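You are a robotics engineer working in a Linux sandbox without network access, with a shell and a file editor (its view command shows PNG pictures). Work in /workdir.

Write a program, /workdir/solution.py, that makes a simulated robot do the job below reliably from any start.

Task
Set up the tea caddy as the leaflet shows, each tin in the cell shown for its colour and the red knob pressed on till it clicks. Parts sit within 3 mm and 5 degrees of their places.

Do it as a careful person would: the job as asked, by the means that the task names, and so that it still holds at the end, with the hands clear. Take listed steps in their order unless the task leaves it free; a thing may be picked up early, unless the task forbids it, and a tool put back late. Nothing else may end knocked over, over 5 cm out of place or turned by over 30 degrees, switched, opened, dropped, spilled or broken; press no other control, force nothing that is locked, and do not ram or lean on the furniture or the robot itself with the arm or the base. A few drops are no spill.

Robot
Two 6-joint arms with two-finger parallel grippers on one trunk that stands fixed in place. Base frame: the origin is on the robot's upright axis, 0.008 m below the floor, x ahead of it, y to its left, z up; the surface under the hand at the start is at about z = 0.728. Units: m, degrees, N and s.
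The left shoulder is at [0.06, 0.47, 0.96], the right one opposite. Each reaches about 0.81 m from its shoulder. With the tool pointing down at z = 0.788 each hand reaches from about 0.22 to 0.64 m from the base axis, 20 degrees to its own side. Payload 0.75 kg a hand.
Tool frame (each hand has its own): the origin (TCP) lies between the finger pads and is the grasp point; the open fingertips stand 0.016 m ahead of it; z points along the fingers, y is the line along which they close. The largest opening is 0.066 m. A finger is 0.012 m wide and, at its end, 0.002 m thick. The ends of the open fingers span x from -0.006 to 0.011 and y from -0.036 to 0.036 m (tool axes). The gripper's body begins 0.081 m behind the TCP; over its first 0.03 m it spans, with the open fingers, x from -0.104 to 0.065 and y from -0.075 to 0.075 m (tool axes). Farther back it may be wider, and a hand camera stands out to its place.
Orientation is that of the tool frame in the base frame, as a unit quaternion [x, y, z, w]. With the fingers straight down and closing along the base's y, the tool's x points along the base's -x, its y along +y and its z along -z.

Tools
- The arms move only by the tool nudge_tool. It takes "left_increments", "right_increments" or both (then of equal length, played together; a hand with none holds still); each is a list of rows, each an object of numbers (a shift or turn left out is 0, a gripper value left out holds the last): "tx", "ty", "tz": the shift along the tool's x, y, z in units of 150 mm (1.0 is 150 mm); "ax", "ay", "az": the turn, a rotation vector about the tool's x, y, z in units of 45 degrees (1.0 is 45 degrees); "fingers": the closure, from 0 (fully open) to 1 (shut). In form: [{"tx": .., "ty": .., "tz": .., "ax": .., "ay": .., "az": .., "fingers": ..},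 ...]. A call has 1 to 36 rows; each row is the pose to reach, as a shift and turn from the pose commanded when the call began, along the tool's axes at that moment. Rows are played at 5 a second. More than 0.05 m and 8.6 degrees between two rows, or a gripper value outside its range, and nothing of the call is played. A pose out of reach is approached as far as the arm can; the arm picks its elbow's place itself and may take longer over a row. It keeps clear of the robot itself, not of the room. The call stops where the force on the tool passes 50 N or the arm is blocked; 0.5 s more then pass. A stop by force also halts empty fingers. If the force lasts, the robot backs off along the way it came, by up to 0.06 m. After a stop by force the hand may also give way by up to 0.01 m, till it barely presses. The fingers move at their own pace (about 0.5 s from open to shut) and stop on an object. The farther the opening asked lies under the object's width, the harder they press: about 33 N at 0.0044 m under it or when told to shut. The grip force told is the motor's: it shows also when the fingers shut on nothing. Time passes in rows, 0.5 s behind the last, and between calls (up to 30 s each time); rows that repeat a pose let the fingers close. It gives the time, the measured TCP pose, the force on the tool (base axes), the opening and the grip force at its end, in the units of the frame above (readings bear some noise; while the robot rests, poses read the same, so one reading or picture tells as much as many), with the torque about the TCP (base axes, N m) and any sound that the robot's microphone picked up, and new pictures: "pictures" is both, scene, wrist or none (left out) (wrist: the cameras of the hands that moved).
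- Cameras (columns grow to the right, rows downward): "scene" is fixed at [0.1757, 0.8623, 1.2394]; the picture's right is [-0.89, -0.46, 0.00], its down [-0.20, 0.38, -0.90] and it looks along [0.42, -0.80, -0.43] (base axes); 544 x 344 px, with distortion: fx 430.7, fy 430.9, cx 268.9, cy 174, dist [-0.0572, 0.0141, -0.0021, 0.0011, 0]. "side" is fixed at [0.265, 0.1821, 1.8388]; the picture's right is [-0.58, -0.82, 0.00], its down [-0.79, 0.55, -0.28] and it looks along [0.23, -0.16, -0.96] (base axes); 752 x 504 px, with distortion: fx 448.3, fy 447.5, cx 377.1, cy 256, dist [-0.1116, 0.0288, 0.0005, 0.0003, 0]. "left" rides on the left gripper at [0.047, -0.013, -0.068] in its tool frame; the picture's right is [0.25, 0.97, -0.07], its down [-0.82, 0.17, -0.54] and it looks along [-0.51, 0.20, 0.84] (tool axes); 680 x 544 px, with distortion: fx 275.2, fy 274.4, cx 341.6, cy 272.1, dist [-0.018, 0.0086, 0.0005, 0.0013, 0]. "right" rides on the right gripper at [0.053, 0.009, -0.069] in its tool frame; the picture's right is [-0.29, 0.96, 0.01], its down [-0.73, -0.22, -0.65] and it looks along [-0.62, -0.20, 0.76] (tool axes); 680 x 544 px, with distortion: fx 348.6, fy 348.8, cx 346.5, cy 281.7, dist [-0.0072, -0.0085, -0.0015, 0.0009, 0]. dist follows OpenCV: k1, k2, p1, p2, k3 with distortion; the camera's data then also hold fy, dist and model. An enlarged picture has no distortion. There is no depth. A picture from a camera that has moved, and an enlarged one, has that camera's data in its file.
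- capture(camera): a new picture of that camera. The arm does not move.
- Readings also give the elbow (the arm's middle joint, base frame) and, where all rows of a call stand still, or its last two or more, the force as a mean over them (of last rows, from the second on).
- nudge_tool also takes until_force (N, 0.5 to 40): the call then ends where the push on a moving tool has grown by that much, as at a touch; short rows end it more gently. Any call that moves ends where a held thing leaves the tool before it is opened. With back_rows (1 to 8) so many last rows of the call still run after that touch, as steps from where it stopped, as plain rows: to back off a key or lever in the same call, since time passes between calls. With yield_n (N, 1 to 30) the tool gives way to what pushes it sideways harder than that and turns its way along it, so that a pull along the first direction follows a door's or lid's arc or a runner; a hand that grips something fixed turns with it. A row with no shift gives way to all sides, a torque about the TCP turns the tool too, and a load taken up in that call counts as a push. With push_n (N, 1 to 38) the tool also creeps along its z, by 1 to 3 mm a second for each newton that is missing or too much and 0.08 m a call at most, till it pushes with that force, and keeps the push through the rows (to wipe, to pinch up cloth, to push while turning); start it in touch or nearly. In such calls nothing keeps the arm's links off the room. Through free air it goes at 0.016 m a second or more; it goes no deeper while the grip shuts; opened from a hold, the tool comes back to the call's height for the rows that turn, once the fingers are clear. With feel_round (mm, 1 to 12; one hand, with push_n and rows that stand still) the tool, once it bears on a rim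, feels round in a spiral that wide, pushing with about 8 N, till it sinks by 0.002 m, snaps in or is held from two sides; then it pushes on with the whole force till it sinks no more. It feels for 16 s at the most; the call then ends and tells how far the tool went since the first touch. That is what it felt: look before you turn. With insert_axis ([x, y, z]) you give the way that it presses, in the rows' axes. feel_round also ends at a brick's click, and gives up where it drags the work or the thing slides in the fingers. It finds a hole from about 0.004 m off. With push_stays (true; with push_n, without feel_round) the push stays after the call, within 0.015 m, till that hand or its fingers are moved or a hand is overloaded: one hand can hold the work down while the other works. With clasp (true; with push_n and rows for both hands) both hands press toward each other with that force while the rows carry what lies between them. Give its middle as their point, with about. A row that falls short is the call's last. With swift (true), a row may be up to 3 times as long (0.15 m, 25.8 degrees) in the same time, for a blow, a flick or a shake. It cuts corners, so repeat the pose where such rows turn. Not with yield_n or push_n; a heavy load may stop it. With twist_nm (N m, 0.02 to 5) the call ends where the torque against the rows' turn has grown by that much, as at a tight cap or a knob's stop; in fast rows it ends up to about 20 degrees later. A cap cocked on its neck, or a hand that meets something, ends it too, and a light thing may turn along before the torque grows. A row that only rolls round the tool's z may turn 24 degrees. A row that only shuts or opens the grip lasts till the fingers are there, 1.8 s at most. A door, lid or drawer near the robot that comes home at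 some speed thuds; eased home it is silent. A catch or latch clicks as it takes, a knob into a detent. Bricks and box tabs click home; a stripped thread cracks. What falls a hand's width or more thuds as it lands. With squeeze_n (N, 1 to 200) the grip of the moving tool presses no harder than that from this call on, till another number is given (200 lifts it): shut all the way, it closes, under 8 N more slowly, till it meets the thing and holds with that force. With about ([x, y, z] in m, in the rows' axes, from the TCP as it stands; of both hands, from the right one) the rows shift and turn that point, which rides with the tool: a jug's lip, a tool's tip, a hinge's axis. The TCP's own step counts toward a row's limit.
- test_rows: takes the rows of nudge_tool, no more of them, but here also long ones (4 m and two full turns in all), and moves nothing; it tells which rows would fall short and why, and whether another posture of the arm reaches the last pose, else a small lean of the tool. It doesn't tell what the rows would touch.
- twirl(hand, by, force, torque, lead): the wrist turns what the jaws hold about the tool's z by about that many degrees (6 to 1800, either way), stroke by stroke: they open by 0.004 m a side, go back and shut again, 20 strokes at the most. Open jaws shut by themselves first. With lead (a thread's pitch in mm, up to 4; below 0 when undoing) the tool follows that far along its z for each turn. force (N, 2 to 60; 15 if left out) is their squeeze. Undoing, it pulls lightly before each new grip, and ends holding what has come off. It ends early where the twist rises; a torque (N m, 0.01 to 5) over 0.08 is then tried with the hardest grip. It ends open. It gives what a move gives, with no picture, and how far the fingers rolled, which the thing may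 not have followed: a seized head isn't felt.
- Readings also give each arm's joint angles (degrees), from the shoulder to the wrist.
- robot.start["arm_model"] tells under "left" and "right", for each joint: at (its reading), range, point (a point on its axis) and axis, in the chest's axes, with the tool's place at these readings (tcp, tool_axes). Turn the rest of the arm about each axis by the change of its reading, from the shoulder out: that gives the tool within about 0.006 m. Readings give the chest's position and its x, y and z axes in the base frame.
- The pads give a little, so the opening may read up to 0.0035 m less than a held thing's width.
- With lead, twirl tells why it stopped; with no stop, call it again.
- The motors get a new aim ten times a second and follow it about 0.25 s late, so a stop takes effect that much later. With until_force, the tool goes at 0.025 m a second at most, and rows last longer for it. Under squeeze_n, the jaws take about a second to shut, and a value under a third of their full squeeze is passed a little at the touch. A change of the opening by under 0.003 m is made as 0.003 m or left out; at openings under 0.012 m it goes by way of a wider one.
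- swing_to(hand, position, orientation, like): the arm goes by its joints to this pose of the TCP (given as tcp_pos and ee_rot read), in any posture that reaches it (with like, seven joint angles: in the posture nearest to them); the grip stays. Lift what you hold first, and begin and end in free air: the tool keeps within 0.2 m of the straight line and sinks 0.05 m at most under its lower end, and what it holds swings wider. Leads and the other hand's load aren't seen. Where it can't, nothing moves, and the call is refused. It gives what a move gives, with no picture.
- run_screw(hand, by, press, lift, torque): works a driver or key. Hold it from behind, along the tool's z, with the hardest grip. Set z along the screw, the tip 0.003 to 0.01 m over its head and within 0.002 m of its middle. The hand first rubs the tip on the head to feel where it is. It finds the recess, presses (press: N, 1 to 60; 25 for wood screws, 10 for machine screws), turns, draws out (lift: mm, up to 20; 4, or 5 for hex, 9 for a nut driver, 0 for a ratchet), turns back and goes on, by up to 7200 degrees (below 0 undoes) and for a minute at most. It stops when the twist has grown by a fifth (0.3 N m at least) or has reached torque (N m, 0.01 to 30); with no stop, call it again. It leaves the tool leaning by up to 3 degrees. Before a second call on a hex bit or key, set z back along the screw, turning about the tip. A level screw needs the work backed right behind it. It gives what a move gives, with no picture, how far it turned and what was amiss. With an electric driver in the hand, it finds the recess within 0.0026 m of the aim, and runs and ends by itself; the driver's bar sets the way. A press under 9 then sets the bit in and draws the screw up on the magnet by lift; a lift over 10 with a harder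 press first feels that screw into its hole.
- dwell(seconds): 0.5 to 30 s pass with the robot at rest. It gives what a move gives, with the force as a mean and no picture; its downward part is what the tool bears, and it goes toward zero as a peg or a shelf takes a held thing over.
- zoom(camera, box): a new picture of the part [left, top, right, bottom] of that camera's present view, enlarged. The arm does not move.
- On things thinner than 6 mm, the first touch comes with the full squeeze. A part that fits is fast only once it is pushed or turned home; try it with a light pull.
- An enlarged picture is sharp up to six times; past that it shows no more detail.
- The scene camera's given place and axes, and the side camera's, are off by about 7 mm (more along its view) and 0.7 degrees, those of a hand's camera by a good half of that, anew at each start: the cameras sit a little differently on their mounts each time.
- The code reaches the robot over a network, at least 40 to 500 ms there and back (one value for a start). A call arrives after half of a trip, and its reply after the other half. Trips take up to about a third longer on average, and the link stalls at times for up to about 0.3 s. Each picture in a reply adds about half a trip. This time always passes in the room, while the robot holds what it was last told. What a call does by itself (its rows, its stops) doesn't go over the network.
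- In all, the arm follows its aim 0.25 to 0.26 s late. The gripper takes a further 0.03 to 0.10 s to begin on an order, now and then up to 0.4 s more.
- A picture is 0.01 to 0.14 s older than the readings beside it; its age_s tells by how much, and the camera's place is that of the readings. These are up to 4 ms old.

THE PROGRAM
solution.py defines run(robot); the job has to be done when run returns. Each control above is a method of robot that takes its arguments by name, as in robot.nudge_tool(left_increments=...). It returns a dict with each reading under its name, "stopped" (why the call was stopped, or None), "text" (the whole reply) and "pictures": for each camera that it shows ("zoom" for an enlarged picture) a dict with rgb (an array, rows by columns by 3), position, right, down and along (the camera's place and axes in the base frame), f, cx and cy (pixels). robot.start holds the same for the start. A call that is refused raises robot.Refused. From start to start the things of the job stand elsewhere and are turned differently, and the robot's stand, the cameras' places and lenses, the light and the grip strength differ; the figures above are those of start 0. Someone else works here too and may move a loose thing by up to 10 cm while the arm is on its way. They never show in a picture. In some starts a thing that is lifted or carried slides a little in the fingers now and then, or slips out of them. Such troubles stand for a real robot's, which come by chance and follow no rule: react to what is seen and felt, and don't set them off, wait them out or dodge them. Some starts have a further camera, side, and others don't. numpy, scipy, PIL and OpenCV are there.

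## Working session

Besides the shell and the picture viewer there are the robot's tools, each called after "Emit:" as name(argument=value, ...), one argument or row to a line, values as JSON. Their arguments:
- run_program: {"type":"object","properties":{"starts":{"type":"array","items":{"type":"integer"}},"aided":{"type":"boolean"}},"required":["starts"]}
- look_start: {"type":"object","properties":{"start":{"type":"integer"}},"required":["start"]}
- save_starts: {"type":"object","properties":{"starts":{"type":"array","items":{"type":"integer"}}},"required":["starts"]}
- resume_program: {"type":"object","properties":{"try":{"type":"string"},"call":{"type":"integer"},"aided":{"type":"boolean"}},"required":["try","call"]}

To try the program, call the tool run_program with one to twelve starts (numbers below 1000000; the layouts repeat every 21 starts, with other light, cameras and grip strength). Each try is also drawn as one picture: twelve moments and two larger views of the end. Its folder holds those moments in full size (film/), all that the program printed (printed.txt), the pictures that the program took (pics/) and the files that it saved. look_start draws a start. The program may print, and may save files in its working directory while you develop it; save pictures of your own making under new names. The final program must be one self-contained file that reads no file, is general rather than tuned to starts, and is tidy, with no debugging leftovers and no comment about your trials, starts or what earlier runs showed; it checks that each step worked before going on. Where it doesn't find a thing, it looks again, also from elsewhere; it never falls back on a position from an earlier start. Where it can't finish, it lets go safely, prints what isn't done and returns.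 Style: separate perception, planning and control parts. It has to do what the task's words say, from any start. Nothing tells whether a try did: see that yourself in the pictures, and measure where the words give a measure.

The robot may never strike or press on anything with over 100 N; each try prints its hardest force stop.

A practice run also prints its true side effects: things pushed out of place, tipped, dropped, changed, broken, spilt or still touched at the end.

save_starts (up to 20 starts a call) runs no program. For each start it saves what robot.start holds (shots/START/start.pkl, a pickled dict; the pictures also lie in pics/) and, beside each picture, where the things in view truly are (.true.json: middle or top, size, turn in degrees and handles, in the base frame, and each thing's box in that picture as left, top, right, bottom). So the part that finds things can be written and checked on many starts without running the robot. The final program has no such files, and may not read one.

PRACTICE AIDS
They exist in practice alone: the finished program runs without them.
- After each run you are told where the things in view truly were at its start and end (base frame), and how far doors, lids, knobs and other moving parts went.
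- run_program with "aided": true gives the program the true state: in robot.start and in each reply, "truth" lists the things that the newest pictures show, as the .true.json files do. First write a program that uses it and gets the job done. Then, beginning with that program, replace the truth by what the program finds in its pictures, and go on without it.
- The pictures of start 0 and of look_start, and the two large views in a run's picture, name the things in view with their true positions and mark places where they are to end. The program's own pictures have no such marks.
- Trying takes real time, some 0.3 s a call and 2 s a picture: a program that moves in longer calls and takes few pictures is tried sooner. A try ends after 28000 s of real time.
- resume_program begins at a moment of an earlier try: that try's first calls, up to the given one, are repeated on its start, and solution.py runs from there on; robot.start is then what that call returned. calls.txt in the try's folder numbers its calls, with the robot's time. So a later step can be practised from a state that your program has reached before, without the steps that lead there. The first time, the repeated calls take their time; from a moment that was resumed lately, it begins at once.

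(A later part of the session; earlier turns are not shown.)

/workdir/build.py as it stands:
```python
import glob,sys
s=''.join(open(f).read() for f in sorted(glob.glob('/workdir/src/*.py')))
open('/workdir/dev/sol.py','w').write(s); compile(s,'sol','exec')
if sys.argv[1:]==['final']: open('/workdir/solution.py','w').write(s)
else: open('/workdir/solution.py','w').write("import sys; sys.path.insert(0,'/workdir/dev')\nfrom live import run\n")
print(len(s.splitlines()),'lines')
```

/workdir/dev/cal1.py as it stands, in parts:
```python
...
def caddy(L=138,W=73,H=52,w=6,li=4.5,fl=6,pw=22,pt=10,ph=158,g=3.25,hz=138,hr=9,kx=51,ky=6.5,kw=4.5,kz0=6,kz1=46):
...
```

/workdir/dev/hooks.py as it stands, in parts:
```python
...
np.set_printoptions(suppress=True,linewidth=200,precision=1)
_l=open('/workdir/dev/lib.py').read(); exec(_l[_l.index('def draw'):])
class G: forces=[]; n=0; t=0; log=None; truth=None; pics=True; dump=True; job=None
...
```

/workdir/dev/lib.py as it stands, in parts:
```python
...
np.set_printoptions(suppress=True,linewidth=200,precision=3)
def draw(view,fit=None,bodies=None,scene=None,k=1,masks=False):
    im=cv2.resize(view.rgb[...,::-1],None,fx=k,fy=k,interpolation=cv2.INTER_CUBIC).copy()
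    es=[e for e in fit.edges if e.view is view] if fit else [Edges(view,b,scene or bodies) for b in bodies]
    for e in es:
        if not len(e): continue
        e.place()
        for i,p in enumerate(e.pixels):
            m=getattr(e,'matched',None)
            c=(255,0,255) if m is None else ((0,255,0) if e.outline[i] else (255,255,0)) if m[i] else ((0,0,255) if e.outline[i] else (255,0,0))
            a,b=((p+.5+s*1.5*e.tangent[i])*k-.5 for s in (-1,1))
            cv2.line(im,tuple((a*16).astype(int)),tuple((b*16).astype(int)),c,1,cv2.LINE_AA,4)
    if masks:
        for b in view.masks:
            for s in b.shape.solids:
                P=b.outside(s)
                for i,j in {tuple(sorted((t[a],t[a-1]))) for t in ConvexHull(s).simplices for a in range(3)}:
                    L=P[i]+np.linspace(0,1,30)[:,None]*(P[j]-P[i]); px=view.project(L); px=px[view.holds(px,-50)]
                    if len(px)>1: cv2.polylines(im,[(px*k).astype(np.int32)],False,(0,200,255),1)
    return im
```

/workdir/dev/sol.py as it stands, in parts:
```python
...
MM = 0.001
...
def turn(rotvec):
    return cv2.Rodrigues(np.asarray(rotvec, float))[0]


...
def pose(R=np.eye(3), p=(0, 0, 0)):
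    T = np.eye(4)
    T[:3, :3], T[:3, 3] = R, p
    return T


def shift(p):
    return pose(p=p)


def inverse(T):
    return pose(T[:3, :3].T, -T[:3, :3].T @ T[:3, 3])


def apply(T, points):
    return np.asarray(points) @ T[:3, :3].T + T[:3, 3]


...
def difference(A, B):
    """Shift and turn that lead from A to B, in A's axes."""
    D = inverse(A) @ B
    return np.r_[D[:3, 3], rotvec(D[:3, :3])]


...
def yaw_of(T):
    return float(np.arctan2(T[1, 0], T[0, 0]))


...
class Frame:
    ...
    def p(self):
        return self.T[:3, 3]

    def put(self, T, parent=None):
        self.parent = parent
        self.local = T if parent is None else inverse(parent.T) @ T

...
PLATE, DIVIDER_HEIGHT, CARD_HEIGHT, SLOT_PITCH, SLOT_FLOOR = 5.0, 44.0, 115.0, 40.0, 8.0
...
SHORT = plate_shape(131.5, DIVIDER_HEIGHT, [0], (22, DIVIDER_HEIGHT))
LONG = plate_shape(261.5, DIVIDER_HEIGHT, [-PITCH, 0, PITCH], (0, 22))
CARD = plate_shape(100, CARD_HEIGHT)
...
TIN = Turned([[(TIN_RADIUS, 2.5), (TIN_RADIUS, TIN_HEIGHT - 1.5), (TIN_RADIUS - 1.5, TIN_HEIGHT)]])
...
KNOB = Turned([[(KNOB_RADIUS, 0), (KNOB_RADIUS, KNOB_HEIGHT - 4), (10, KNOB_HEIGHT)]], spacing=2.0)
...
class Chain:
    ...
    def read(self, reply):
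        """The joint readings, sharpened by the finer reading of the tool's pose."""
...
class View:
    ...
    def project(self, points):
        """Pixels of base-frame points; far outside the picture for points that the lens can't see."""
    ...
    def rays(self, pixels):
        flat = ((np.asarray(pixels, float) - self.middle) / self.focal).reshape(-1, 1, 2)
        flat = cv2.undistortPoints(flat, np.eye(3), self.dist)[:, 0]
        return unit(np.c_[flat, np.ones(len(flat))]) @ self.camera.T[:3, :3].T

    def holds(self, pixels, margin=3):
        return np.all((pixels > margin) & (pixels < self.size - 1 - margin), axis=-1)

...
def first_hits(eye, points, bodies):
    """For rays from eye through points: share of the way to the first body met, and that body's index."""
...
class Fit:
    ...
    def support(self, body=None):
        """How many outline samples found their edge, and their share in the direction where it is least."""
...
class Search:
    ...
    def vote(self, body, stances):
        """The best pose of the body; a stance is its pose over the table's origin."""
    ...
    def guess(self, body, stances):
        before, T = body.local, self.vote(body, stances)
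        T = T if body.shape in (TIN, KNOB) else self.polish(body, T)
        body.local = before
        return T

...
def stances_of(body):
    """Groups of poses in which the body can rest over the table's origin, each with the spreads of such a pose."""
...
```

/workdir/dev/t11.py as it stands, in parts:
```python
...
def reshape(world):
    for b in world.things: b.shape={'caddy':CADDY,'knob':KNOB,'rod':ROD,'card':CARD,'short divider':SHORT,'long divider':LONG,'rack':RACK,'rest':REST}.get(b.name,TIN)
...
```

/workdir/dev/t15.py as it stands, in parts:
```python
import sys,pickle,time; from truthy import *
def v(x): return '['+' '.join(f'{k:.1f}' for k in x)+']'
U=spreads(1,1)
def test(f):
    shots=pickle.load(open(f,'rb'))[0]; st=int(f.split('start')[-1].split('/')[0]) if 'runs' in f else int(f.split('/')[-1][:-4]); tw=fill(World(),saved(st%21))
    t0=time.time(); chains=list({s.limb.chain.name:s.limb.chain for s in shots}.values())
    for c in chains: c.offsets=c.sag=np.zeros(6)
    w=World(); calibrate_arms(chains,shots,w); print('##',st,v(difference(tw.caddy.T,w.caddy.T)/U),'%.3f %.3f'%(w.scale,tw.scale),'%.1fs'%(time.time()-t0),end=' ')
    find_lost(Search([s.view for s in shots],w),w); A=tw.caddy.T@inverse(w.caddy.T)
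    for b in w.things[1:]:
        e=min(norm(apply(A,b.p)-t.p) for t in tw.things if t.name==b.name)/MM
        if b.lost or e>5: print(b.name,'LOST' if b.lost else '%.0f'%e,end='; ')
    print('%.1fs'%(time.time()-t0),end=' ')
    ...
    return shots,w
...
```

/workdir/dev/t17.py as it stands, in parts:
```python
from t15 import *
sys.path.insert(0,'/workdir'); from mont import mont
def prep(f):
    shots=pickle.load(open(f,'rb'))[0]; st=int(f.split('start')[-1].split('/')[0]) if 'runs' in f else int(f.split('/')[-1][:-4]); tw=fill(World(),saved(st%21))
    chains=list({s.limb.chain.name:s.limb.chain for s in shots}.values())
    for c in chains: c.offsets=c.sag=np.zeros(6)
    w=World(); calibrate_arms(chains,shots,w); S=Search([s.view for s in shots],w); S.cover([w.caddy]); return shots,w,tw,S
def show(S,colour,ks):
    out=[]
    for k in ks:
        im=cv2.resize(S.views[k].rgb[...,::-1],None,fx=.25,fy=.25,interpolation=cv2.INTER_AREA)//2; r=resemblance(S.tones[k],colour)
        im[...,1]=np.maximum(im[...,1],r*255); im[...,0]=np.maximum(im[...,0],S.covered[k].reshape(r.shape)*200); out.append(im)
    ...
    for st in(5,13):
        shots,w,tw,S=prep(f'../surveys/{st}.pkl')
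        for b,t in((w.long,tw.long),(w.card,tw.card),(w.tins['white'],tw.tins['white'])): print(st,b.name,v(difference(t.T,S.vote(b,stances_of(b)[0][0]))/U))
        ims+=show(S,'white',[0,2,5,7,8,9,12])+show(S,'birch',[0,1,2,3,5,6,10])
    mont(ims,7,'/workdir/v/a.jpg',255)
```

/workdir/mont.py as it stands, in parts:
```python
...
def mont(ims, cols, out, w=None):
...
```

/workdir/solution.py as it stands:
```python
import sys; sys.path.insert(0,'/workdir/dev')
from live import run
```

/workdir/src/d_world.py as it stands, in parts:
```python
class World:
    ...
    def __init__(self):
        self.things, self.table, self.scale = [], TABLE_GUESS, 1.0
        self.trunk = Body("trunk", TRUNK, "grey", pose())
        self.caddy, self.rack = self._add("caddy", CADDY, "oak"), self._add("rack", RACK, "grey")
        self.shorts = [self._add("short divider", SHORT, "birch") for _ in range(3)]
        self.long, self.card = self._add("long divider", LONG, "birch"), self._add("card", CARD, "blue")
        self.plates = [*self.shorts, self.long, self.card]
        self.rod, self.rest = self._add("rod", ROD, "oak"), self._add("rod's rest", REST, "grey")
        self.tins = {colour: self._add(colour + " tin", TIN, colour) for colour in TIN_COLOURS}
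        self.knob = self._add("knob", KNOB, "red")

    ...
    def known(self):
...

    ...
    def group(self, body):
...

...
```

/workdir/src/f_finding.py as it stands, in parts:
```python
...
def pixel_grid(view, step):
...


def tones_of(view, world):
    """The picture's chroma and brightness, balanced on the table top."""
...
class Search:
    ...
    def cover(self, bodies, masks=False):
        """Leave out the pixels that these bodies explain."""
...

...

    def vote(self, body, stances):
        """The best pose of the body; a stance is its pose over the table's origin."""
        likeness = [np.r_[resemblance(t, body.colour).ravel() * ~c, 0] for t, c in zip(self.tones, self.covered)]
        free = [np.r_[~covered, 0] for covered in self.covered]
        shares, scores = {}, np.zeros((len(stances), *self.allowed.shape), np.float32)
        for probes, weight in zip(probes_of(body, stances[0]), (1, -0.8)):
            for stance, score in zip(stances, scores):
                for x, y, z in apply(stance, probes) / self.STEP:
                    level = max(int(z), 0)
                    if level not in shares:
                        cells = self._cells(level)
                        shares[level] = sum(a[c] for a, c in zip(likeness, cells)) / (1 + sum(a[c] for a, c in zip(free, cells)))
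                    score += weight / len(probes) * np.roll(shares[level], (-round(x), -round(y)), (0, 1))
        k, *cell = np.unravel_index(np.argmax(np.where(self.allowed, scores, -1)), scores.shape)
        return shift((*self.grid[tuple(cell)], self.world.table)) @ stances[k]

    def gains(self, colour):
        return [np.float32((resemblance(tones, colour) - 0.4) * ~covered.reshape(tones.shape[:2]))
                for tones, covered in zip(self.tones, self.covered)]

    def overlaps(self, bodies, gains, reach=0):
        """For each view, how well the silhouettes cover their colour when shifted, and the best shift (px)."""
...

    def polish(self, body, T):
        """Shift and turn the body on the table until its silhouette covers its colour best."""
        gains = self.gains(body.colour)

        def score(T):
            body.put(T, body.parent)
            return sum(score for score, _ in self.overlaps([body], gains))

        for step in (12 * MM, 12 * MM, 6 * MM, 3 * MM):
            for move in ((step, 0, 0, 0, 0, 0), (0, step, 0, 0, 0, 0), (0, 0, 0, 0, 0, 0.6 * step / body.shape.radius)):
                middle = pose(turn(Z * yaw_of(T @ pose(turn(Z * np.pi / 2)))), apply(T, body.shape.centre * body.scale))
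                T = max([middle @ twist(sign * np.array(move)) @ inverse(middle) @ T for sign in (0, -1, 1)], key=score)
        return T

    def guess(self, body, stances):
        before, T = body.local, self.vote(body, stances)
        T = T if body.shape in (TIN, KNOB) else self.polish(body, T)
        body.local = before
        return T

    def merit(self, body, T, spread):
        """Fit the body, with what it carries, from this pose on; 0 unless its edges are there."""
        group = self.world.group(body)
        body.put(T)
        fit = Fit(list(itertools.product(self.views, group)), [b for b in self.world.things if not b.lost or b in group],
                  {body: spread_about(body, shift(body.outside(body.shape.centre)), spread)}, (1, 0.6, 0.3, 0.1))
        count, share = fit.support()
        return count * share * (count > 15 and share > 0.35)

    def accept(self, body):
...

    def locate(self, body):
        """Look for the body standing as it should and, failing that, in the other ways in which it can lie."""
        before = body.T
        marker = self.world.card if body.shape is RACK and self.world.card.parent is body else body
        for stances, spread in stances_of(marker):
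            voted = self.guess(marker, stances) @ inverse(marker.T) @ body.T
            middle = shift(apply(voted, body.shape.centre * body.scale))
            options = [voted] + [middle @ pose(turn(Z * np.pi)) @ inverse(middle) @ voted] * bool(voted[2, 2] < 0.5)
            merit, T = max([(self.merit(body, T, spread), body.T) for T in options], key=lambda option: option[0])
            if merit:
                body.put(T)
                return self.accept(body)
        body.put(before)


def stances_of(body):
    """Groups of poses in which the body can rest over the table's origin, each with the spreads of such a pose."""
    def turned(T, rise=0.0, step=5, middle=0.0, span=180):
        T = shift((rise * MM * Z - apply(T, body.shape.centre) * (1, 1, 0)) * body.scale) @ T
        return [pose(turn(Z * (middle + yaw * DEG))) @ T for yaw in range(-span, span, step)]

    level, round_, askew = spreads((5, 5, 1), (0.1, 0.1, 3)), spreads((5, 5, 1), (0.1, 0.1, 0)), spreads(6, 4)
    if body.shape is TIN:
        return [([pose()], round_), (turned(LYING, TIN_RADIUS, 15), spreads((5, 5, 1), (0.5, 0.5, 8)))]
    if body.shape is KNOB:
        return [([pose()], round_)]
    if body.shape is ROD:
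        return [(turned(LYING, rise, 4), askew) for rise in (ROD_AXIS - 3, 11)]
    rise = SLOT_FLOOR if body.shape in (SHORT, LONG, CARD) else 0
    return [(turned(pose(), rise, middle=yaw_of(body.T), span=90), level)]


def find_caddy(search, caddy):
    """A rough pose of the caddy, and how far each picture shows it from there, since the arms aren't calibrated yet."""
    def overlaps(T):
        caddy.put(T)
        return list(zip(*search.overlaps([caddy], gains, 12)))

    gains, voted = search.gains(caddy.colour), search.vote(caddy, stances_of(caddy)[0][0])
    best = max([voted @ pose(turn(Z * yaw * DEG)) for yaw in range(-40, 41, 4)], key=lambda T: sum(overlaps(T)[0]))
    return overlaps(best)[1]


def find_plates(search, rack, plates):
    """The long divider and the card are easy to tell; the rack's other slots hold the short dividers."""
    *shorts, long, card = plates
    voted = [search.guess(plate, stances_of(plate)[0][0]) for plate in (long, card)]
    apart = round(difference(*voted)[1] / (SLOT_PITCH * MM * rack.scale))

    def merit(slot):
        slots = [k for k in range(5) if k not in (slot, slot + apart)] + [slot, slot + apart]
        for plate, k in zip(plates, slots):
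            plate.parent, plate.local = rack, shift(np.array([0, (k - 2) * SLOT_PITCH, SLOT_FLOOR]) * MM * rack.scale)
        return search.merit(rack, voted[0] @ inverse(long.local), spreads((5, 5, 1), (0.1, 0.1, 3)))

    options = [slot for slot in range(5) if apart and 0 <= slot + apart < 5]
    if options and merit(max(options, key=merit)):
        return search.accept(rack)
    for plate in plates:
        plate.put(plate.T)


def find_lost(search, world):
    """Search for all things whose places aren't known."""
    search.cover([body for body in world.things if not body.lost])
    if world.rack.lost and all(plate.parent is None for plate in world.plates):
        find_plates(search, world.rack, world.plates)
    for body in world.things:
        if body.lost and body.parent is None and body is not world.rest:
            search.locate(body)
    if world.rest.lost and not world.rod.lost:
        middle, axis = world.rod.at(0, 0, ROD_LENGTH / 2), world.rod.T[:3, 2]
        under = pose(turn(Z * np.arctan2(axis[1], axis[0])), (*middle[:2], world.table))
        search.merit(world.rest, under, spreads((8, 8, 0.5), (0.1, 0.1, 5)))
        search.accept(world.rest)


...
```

```bash
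cd /workdir/dev; cat > t18.py <<'E'
from t17 import *
_l=open('/workdir/dev/lib.py').read(); exec(_l[_l.index('def draw'):])
ims=[]
for st in(7,11):
    shots,w,tw,S=prep(f'../surveys/{st}.pkl')
    for b,t in((w.long,tw.long),(w.card,tw.card),(w.knob,tw.knob)): print(st,b.name,v(t.p/MM),v(difference(t.T,S.vote(b,stances_of(b)[0][0]))/U),v(difference(t.T,S.guess(b,stances_of(b)[0][0]))/U))
    ims+=show(S,'blue',[0,1,2,3,5,6,10])+show(S,'birch',[0,1,2,3,5,6,10])
ims+=show(S,'red',[3,5,7,8,10,12,13])
mont(ims,7,'/workdir/v/a.jpg',255)
E
python3 t18.py
```

```text
7 long divider [514.0 354.0 720.0] [321.7 -51.6 1.6 0.0 0.0 6.0] [327.1 -45.0 1.6 0.0 0.0 7.6]
7 card [550.0 347.0 720.0] [41.0 3.9 1.6 0.0 0.0 1.0] [7.6 -0.5 1.6 0.0 0.0 -5.8]
7 knob [428.0 -155.0 713.0] [-3.6 5.3 1.2 0.0 0.0 73.0] [-3.6 5.3 1.2 0.0 0.0 73.0]
11 long divider [564.0 452.0 727.0] [54.4 -135.5 0.8 0.0 0.0 -2.0] [64.0 -130.0 0.8 0.0 0.0 1.1]
11 card [601.0 472.0 727.0] [-32.0 -32.0 0.8 0.0 0.0 -47.0] [-26.4 5.1 0.8 0.0 0.0 -32.1]
11 knob [464.0 -196.0 719.0] [70.0 25.2 0.3 0.0 0.0 116.0] [70.0 25.2 0.3 0.0 0.0 116.0]
```

View /workdir/v/a.jpg

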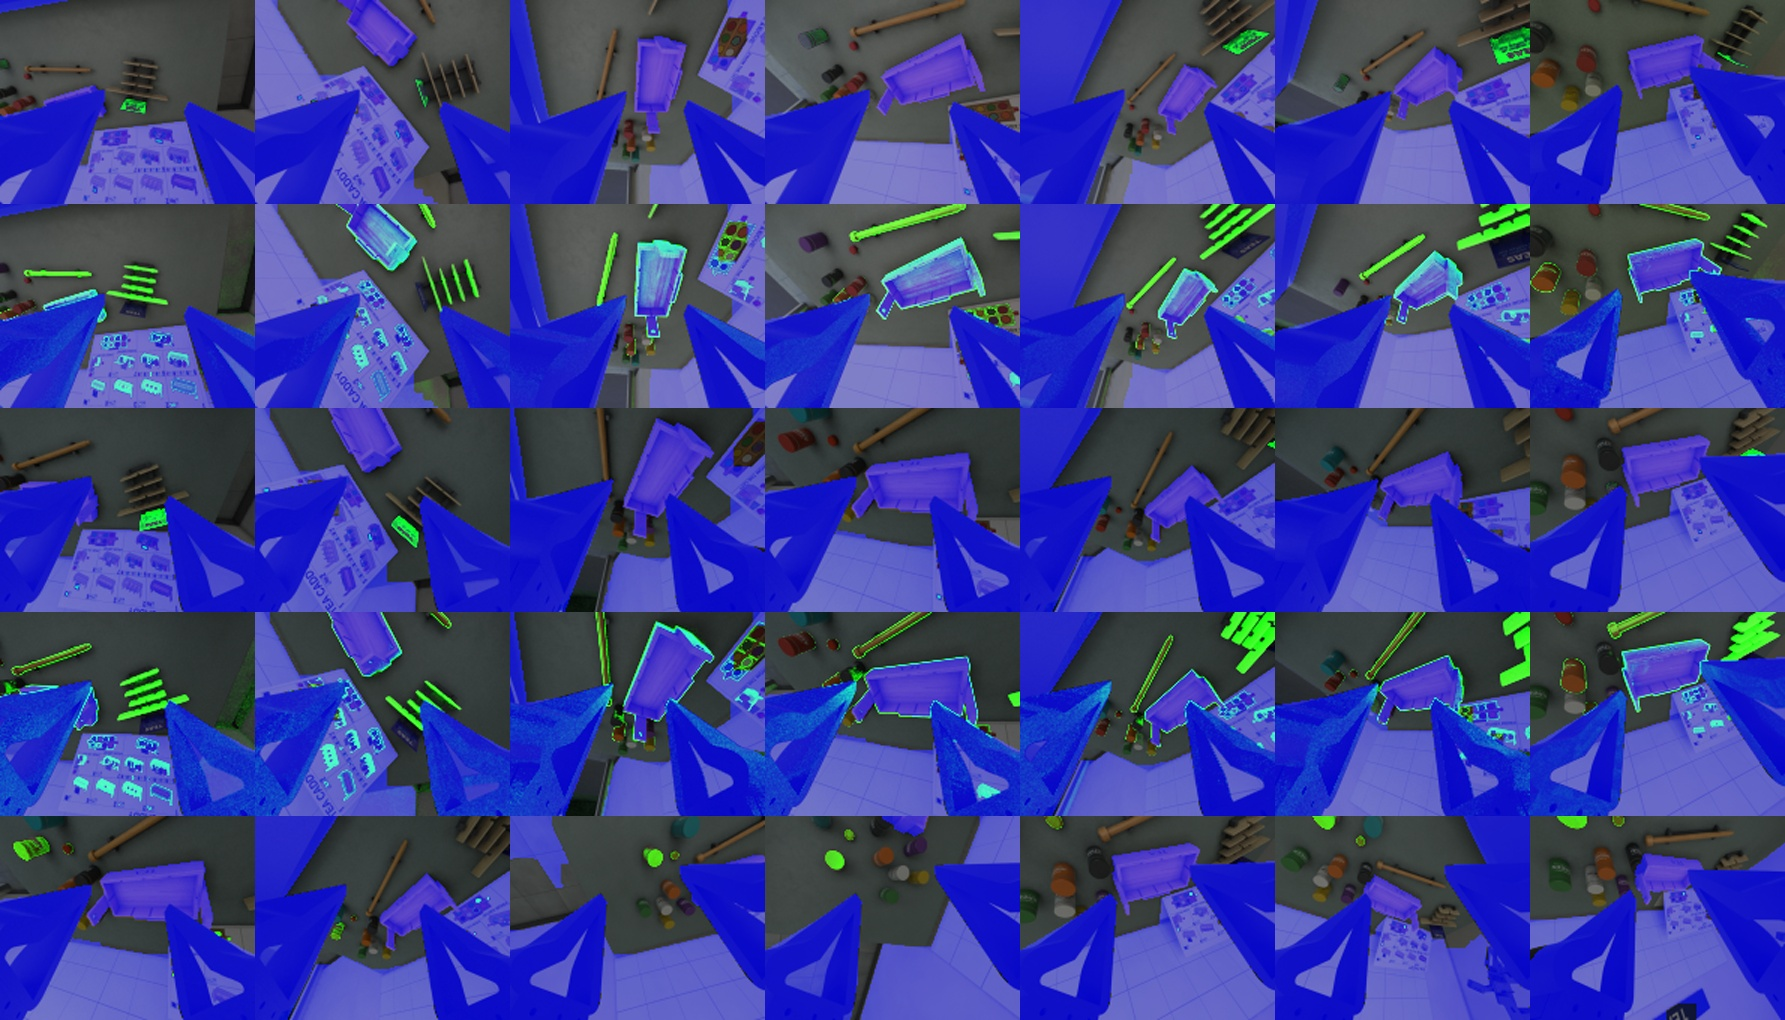

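```bash
cd /workdir && python3 - <<'E'
from dev.ed import *
f='src/f_finding.py'
cut(f,'    def vote(self, body','        likeness =','''    def scores(self, body, stances):
        """How well the body's colour fits at each grid point; a stance is its pose over the table's origin."""
''')
cut(f,'        k, *cell = np.unravel','    def gains','''        return scores

    def best(self, scores, stances):
        scores = np.where(self.allowed, scores, -1)
        k, *cell = np.unravel_index(np.argmax(scores), scores.shape)
        return shift((*self.grid[tuple(cell)], self.world.table)) @ stances[k]

''')
cut(f,'    def polish(self','        for step in (12','''    def polish(self, body, T, markers):
        """Shift and turn the body on the table until the markers' silhouettes cover their colours best."""
        gains = {marker.colour: self.gains(marker.colour) for marker in markers}

        def score(T):
            body.put(T)
            return sum(score for colour in gains
                       for score, _ in self.overlaps([b for b in markers if b.colour == colour], gains[colour]))

''')
cut(f,'    def guess(self','    def merit(self')
cut(f,'        before = body.T\n','            middle = shift(apply(voted','''        before = body.T
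        for stances, spread in stances_of(body):
            voted = self.best(self.scores(body, stances), stances)
            voted = voted if body.shape in (TIN, KNOB) else self.polish(body, voted, [body])
''')
sub(f,"gains, voted = search.gains(caddy.colour), search.vote(caddy, stances_of(caddy)[0][0])","gains, stances = search.gains(caddy.colour), stances_of(caddy)[0][0]\n    voted = search.best(search.scores(caddy, stances), stances)")
cut(f,'    rise = SLOT_FLOOR if','def find_caddy','''    if body.shape in (SHORT, LONG, CARD):
        return [(turned(pose(turn(X * np.pi / 2)), PLATE / 2), askew)]
    return [(turned(pose(), middle=yaw_of(body.T), span=90), level)]


''')
cut(f,'def find_plates','    if world.rest.lost and','''def find_rack(search, rack, plates):
    """Find the rack by its plates, and which slots hold the long divider and the card while all are there."""
    (stances, spread), before = stances_of(rack)[0], rack.T
    slots = [shift(np.array([0, k * SLOT_PITCH, SLOT_FLOOR]) * MM * rack.scale) for k in range(-2, 3)]
    orders = [[plate.local for plate in plates]]
    if len(plates) == len(slots):
        orders = [[slots[k] for k in order] for order in itertools.permutations(range(5)) if order[0] < order[1] < order[2]]
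    kinds = {plate.shape: plate for plate in plates}
    maps = {shape: search.scores(plate, [T @ slots[2] for T in stances]) for shape, plate in kinds.items()}

    def scores(order):
        return np.array([sum(np.roll(maps[plate.shape][k], -np.round((T @ slot)[:2, 3] / search.STEP).astype(int), (0, 1))
                             for plate, slot in zip(plates, order)) for k, T in enumerate(stances)])

    def merit(order):
        for plate, slot in zip(plates, order):
            plate.local = slot
        return search.merit(rack, search.polish(rack, search.best(scores(order), stances), plates), spread)

    if merit(max(sorted(orders, key=lambda order: scores(order).max())[-2:], key=merit)):
        search.accept(rack)
    else:
        rack.put(before)


def find_lost(search, world):
    """Search for all things whose places aren't known."""
    search.cover(world.known)
    for body in world.missing:
        if body is world.rack:
            find_rack(search, body, world.group(body)[1:])
        elif body.parent is None and body is not world.rest:
            search.locate(body)
''')
f='src/d_world.py'
sub(f,'''        self.rod, self.rest''','''        for plate in self.plates:
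            plate.parent = self.rack
        self.rod, self.rest''')
open('dev/t19.py','w').write('''from t15 import *
D={}
for f in sys.argv[1:]:
    shots,w=test(f)
    for s in shots:
        x=s.view; px=pixel_grid(x,3).reshape(-1,2); e=x.camera.p; t,k=first_hits(e,e+x.rays(px),w.known+x.masks); T=tones_of(x,w); p=np.minimum(px.astype(int),x.size-1)
        for i,b in enumerate(w.known):
            if b.name in('knob','card','rod','caddy','long divider','red tin'): D.setdefault((b.name,f),[]).append(T[p[k==i,1],p[k==i,0]])
np.set_printoptions(precision=2,suppress=True)
for n in sorted({k[0] for k in D}): print(n,*[np.median(np.vstack(L),0) for k,L in D.items() if k[0]==n])
''')
E
python3 build.py; cd dev; (python3 t19.py ../surveys/{0,5,7}.pkl >/tmp/a & python3 t19.py ../surveys/{8,11,13}.pkl >/tmp/b; wait; cat /tmp/a /tmp/b)
```

```text
2011 lines
## 0 [-0.8 0.4 -0.8 0.0 0.0 0.2] 1.062 1.061 3.9s rod's rest 5; 10.6s {'opwbrgyt': 3} 12.0s
## 5 [2.2 3.5 -0.4 0.0 0.0 0.7] 1.003 1.000 3.9s rack 5; short divider 8; long divider 6; rod's rest 6; 10.4s {'opwbrgyt': 4} 11.7s
## 7 [-1.8 2.1 1.2 0.0 0.0 -0.4] 0.926 0.927 3.7s teal tin 5; 10.0s {'opwbrgyt': 9} 11.4s
caddy [0.28 0.54 0.08] [0.39 0.47 0.14] [0.32 0.48 0.1 ]
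card [-0.06 -1.06 -0.14] [-0.02 -0.99 -0.34] [-0.12 -0.67 -0.41]
knob [0.96 0.07 0.15] [1.19 0.07 0.19] [ 0.91 -0.03  0.16]
long divider [0.13 0.3  0.1 ] [0.17 0.28 0.02] [0.08 0.19 0.04]
red tin [0.78 0.16 0.02] [ 1.01  0.12 -0.04] [0.79 0.06 0.  ]
rod [0.25 0.52 0.31] [0.31 0.54 0.26] [0.24 0.42 0.28]
## 8 [0.7 -1.9 -2.9 0.0 0.0 -0.2] 1.024 1.021 3.9s 10.4s {'opwbrgyt': 4} 11.8s
## 11 [-11.1 -0.6 0.3 0.0 0.0 1.0] 1.054 1.055 3.9s knob LOST; 10.5s {'opwbrgyt': 4} 11.8s
## 13 [0.9 -5.8 -0.1 0.0 0.0 0.0] 1.002 1.003 3.9s 10.8s {'opwbrgyt': 1} 12.2s
caddy [0.35 0.72 0.19] [0.31 0.67 0.27] [0.4  0.49 0.1 ]
card [-0.01 -0.77 -0.21] [ 0.03 -0.92  0.  ] [-0.01 -0.85 -0.24]
knob [1.04 0.1  0.15] [1.03 0.06 0.14]
long divider [0.1  0.34 0.07] [0.12 0.26 0.16] [ 0.11  0.29 -0.02]
red tin [ 0.83  0.31 -0.05] [0.88 0.12 0.15] [ 0.86  0.02 -0.18]
rod [0.31 0.48 0.29] [0.31 0.48 0.43] [0.28 0.55 0.28]
```

```bash
cd /workdir/dev; cat > t18.py <<'E'
from t17 import *
_l=open('/workdir/dev/lib.py').read(); exec(_l[_l.index('def draw'):])
np.set_printoptions(precision=2,suppress=True)
shots,w,tw,S=prep('../surveys/11.pkl'); find_lost(S,w); A=w.caddy.T@inverse(tw.caddy.T); k=w.knob; st,sp=stances_of(k)[0]
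sc=S.scores(k,st); T=S.best(sc,st); print(T[:3,3],sc.max(),apply(A,tw.knob.p),S.merit(k,T,sp),k.p)
k.put(shift(apply(A,tw.knob.p))); fit=Fit([(x,k) for x in S.views],w.things,{k:sp},(1,.6,.3,.1)); print(fit.support(),k.p); ims=[]
for x in S.views:
    p=x.project(k.at(0,0,15))
    if x.holds(p,30): p=p.astype(int); print(tones_of(x,w)[p[1],p[0]],end=''); ims.append(draw(x,fit,k=3)[3*p[1]-90:3*p[1]+90,3*p[0]-90:3*p[0]+90])
mont(ims,10,'/workdir/v/a.jpg')
E
python3 t18.py
```

```text
[0.76 0.32 0.72] 0.29463485 [ 0.47 -0.19  0.72] 0.0 [0.76 0.32 0.72]
(129, 0.5519339710527746) [ 0.47 -0.19  0.72]
[ 0.02  0.   -1.55][1.25 0.64 0.36][1.13 0.55 0.31][1.11 0.55 0.27][1.15 0.35 0.21][0.93 0.21 0.23][1.03 0.32 0.29][1.07 0.33 0.28]
```

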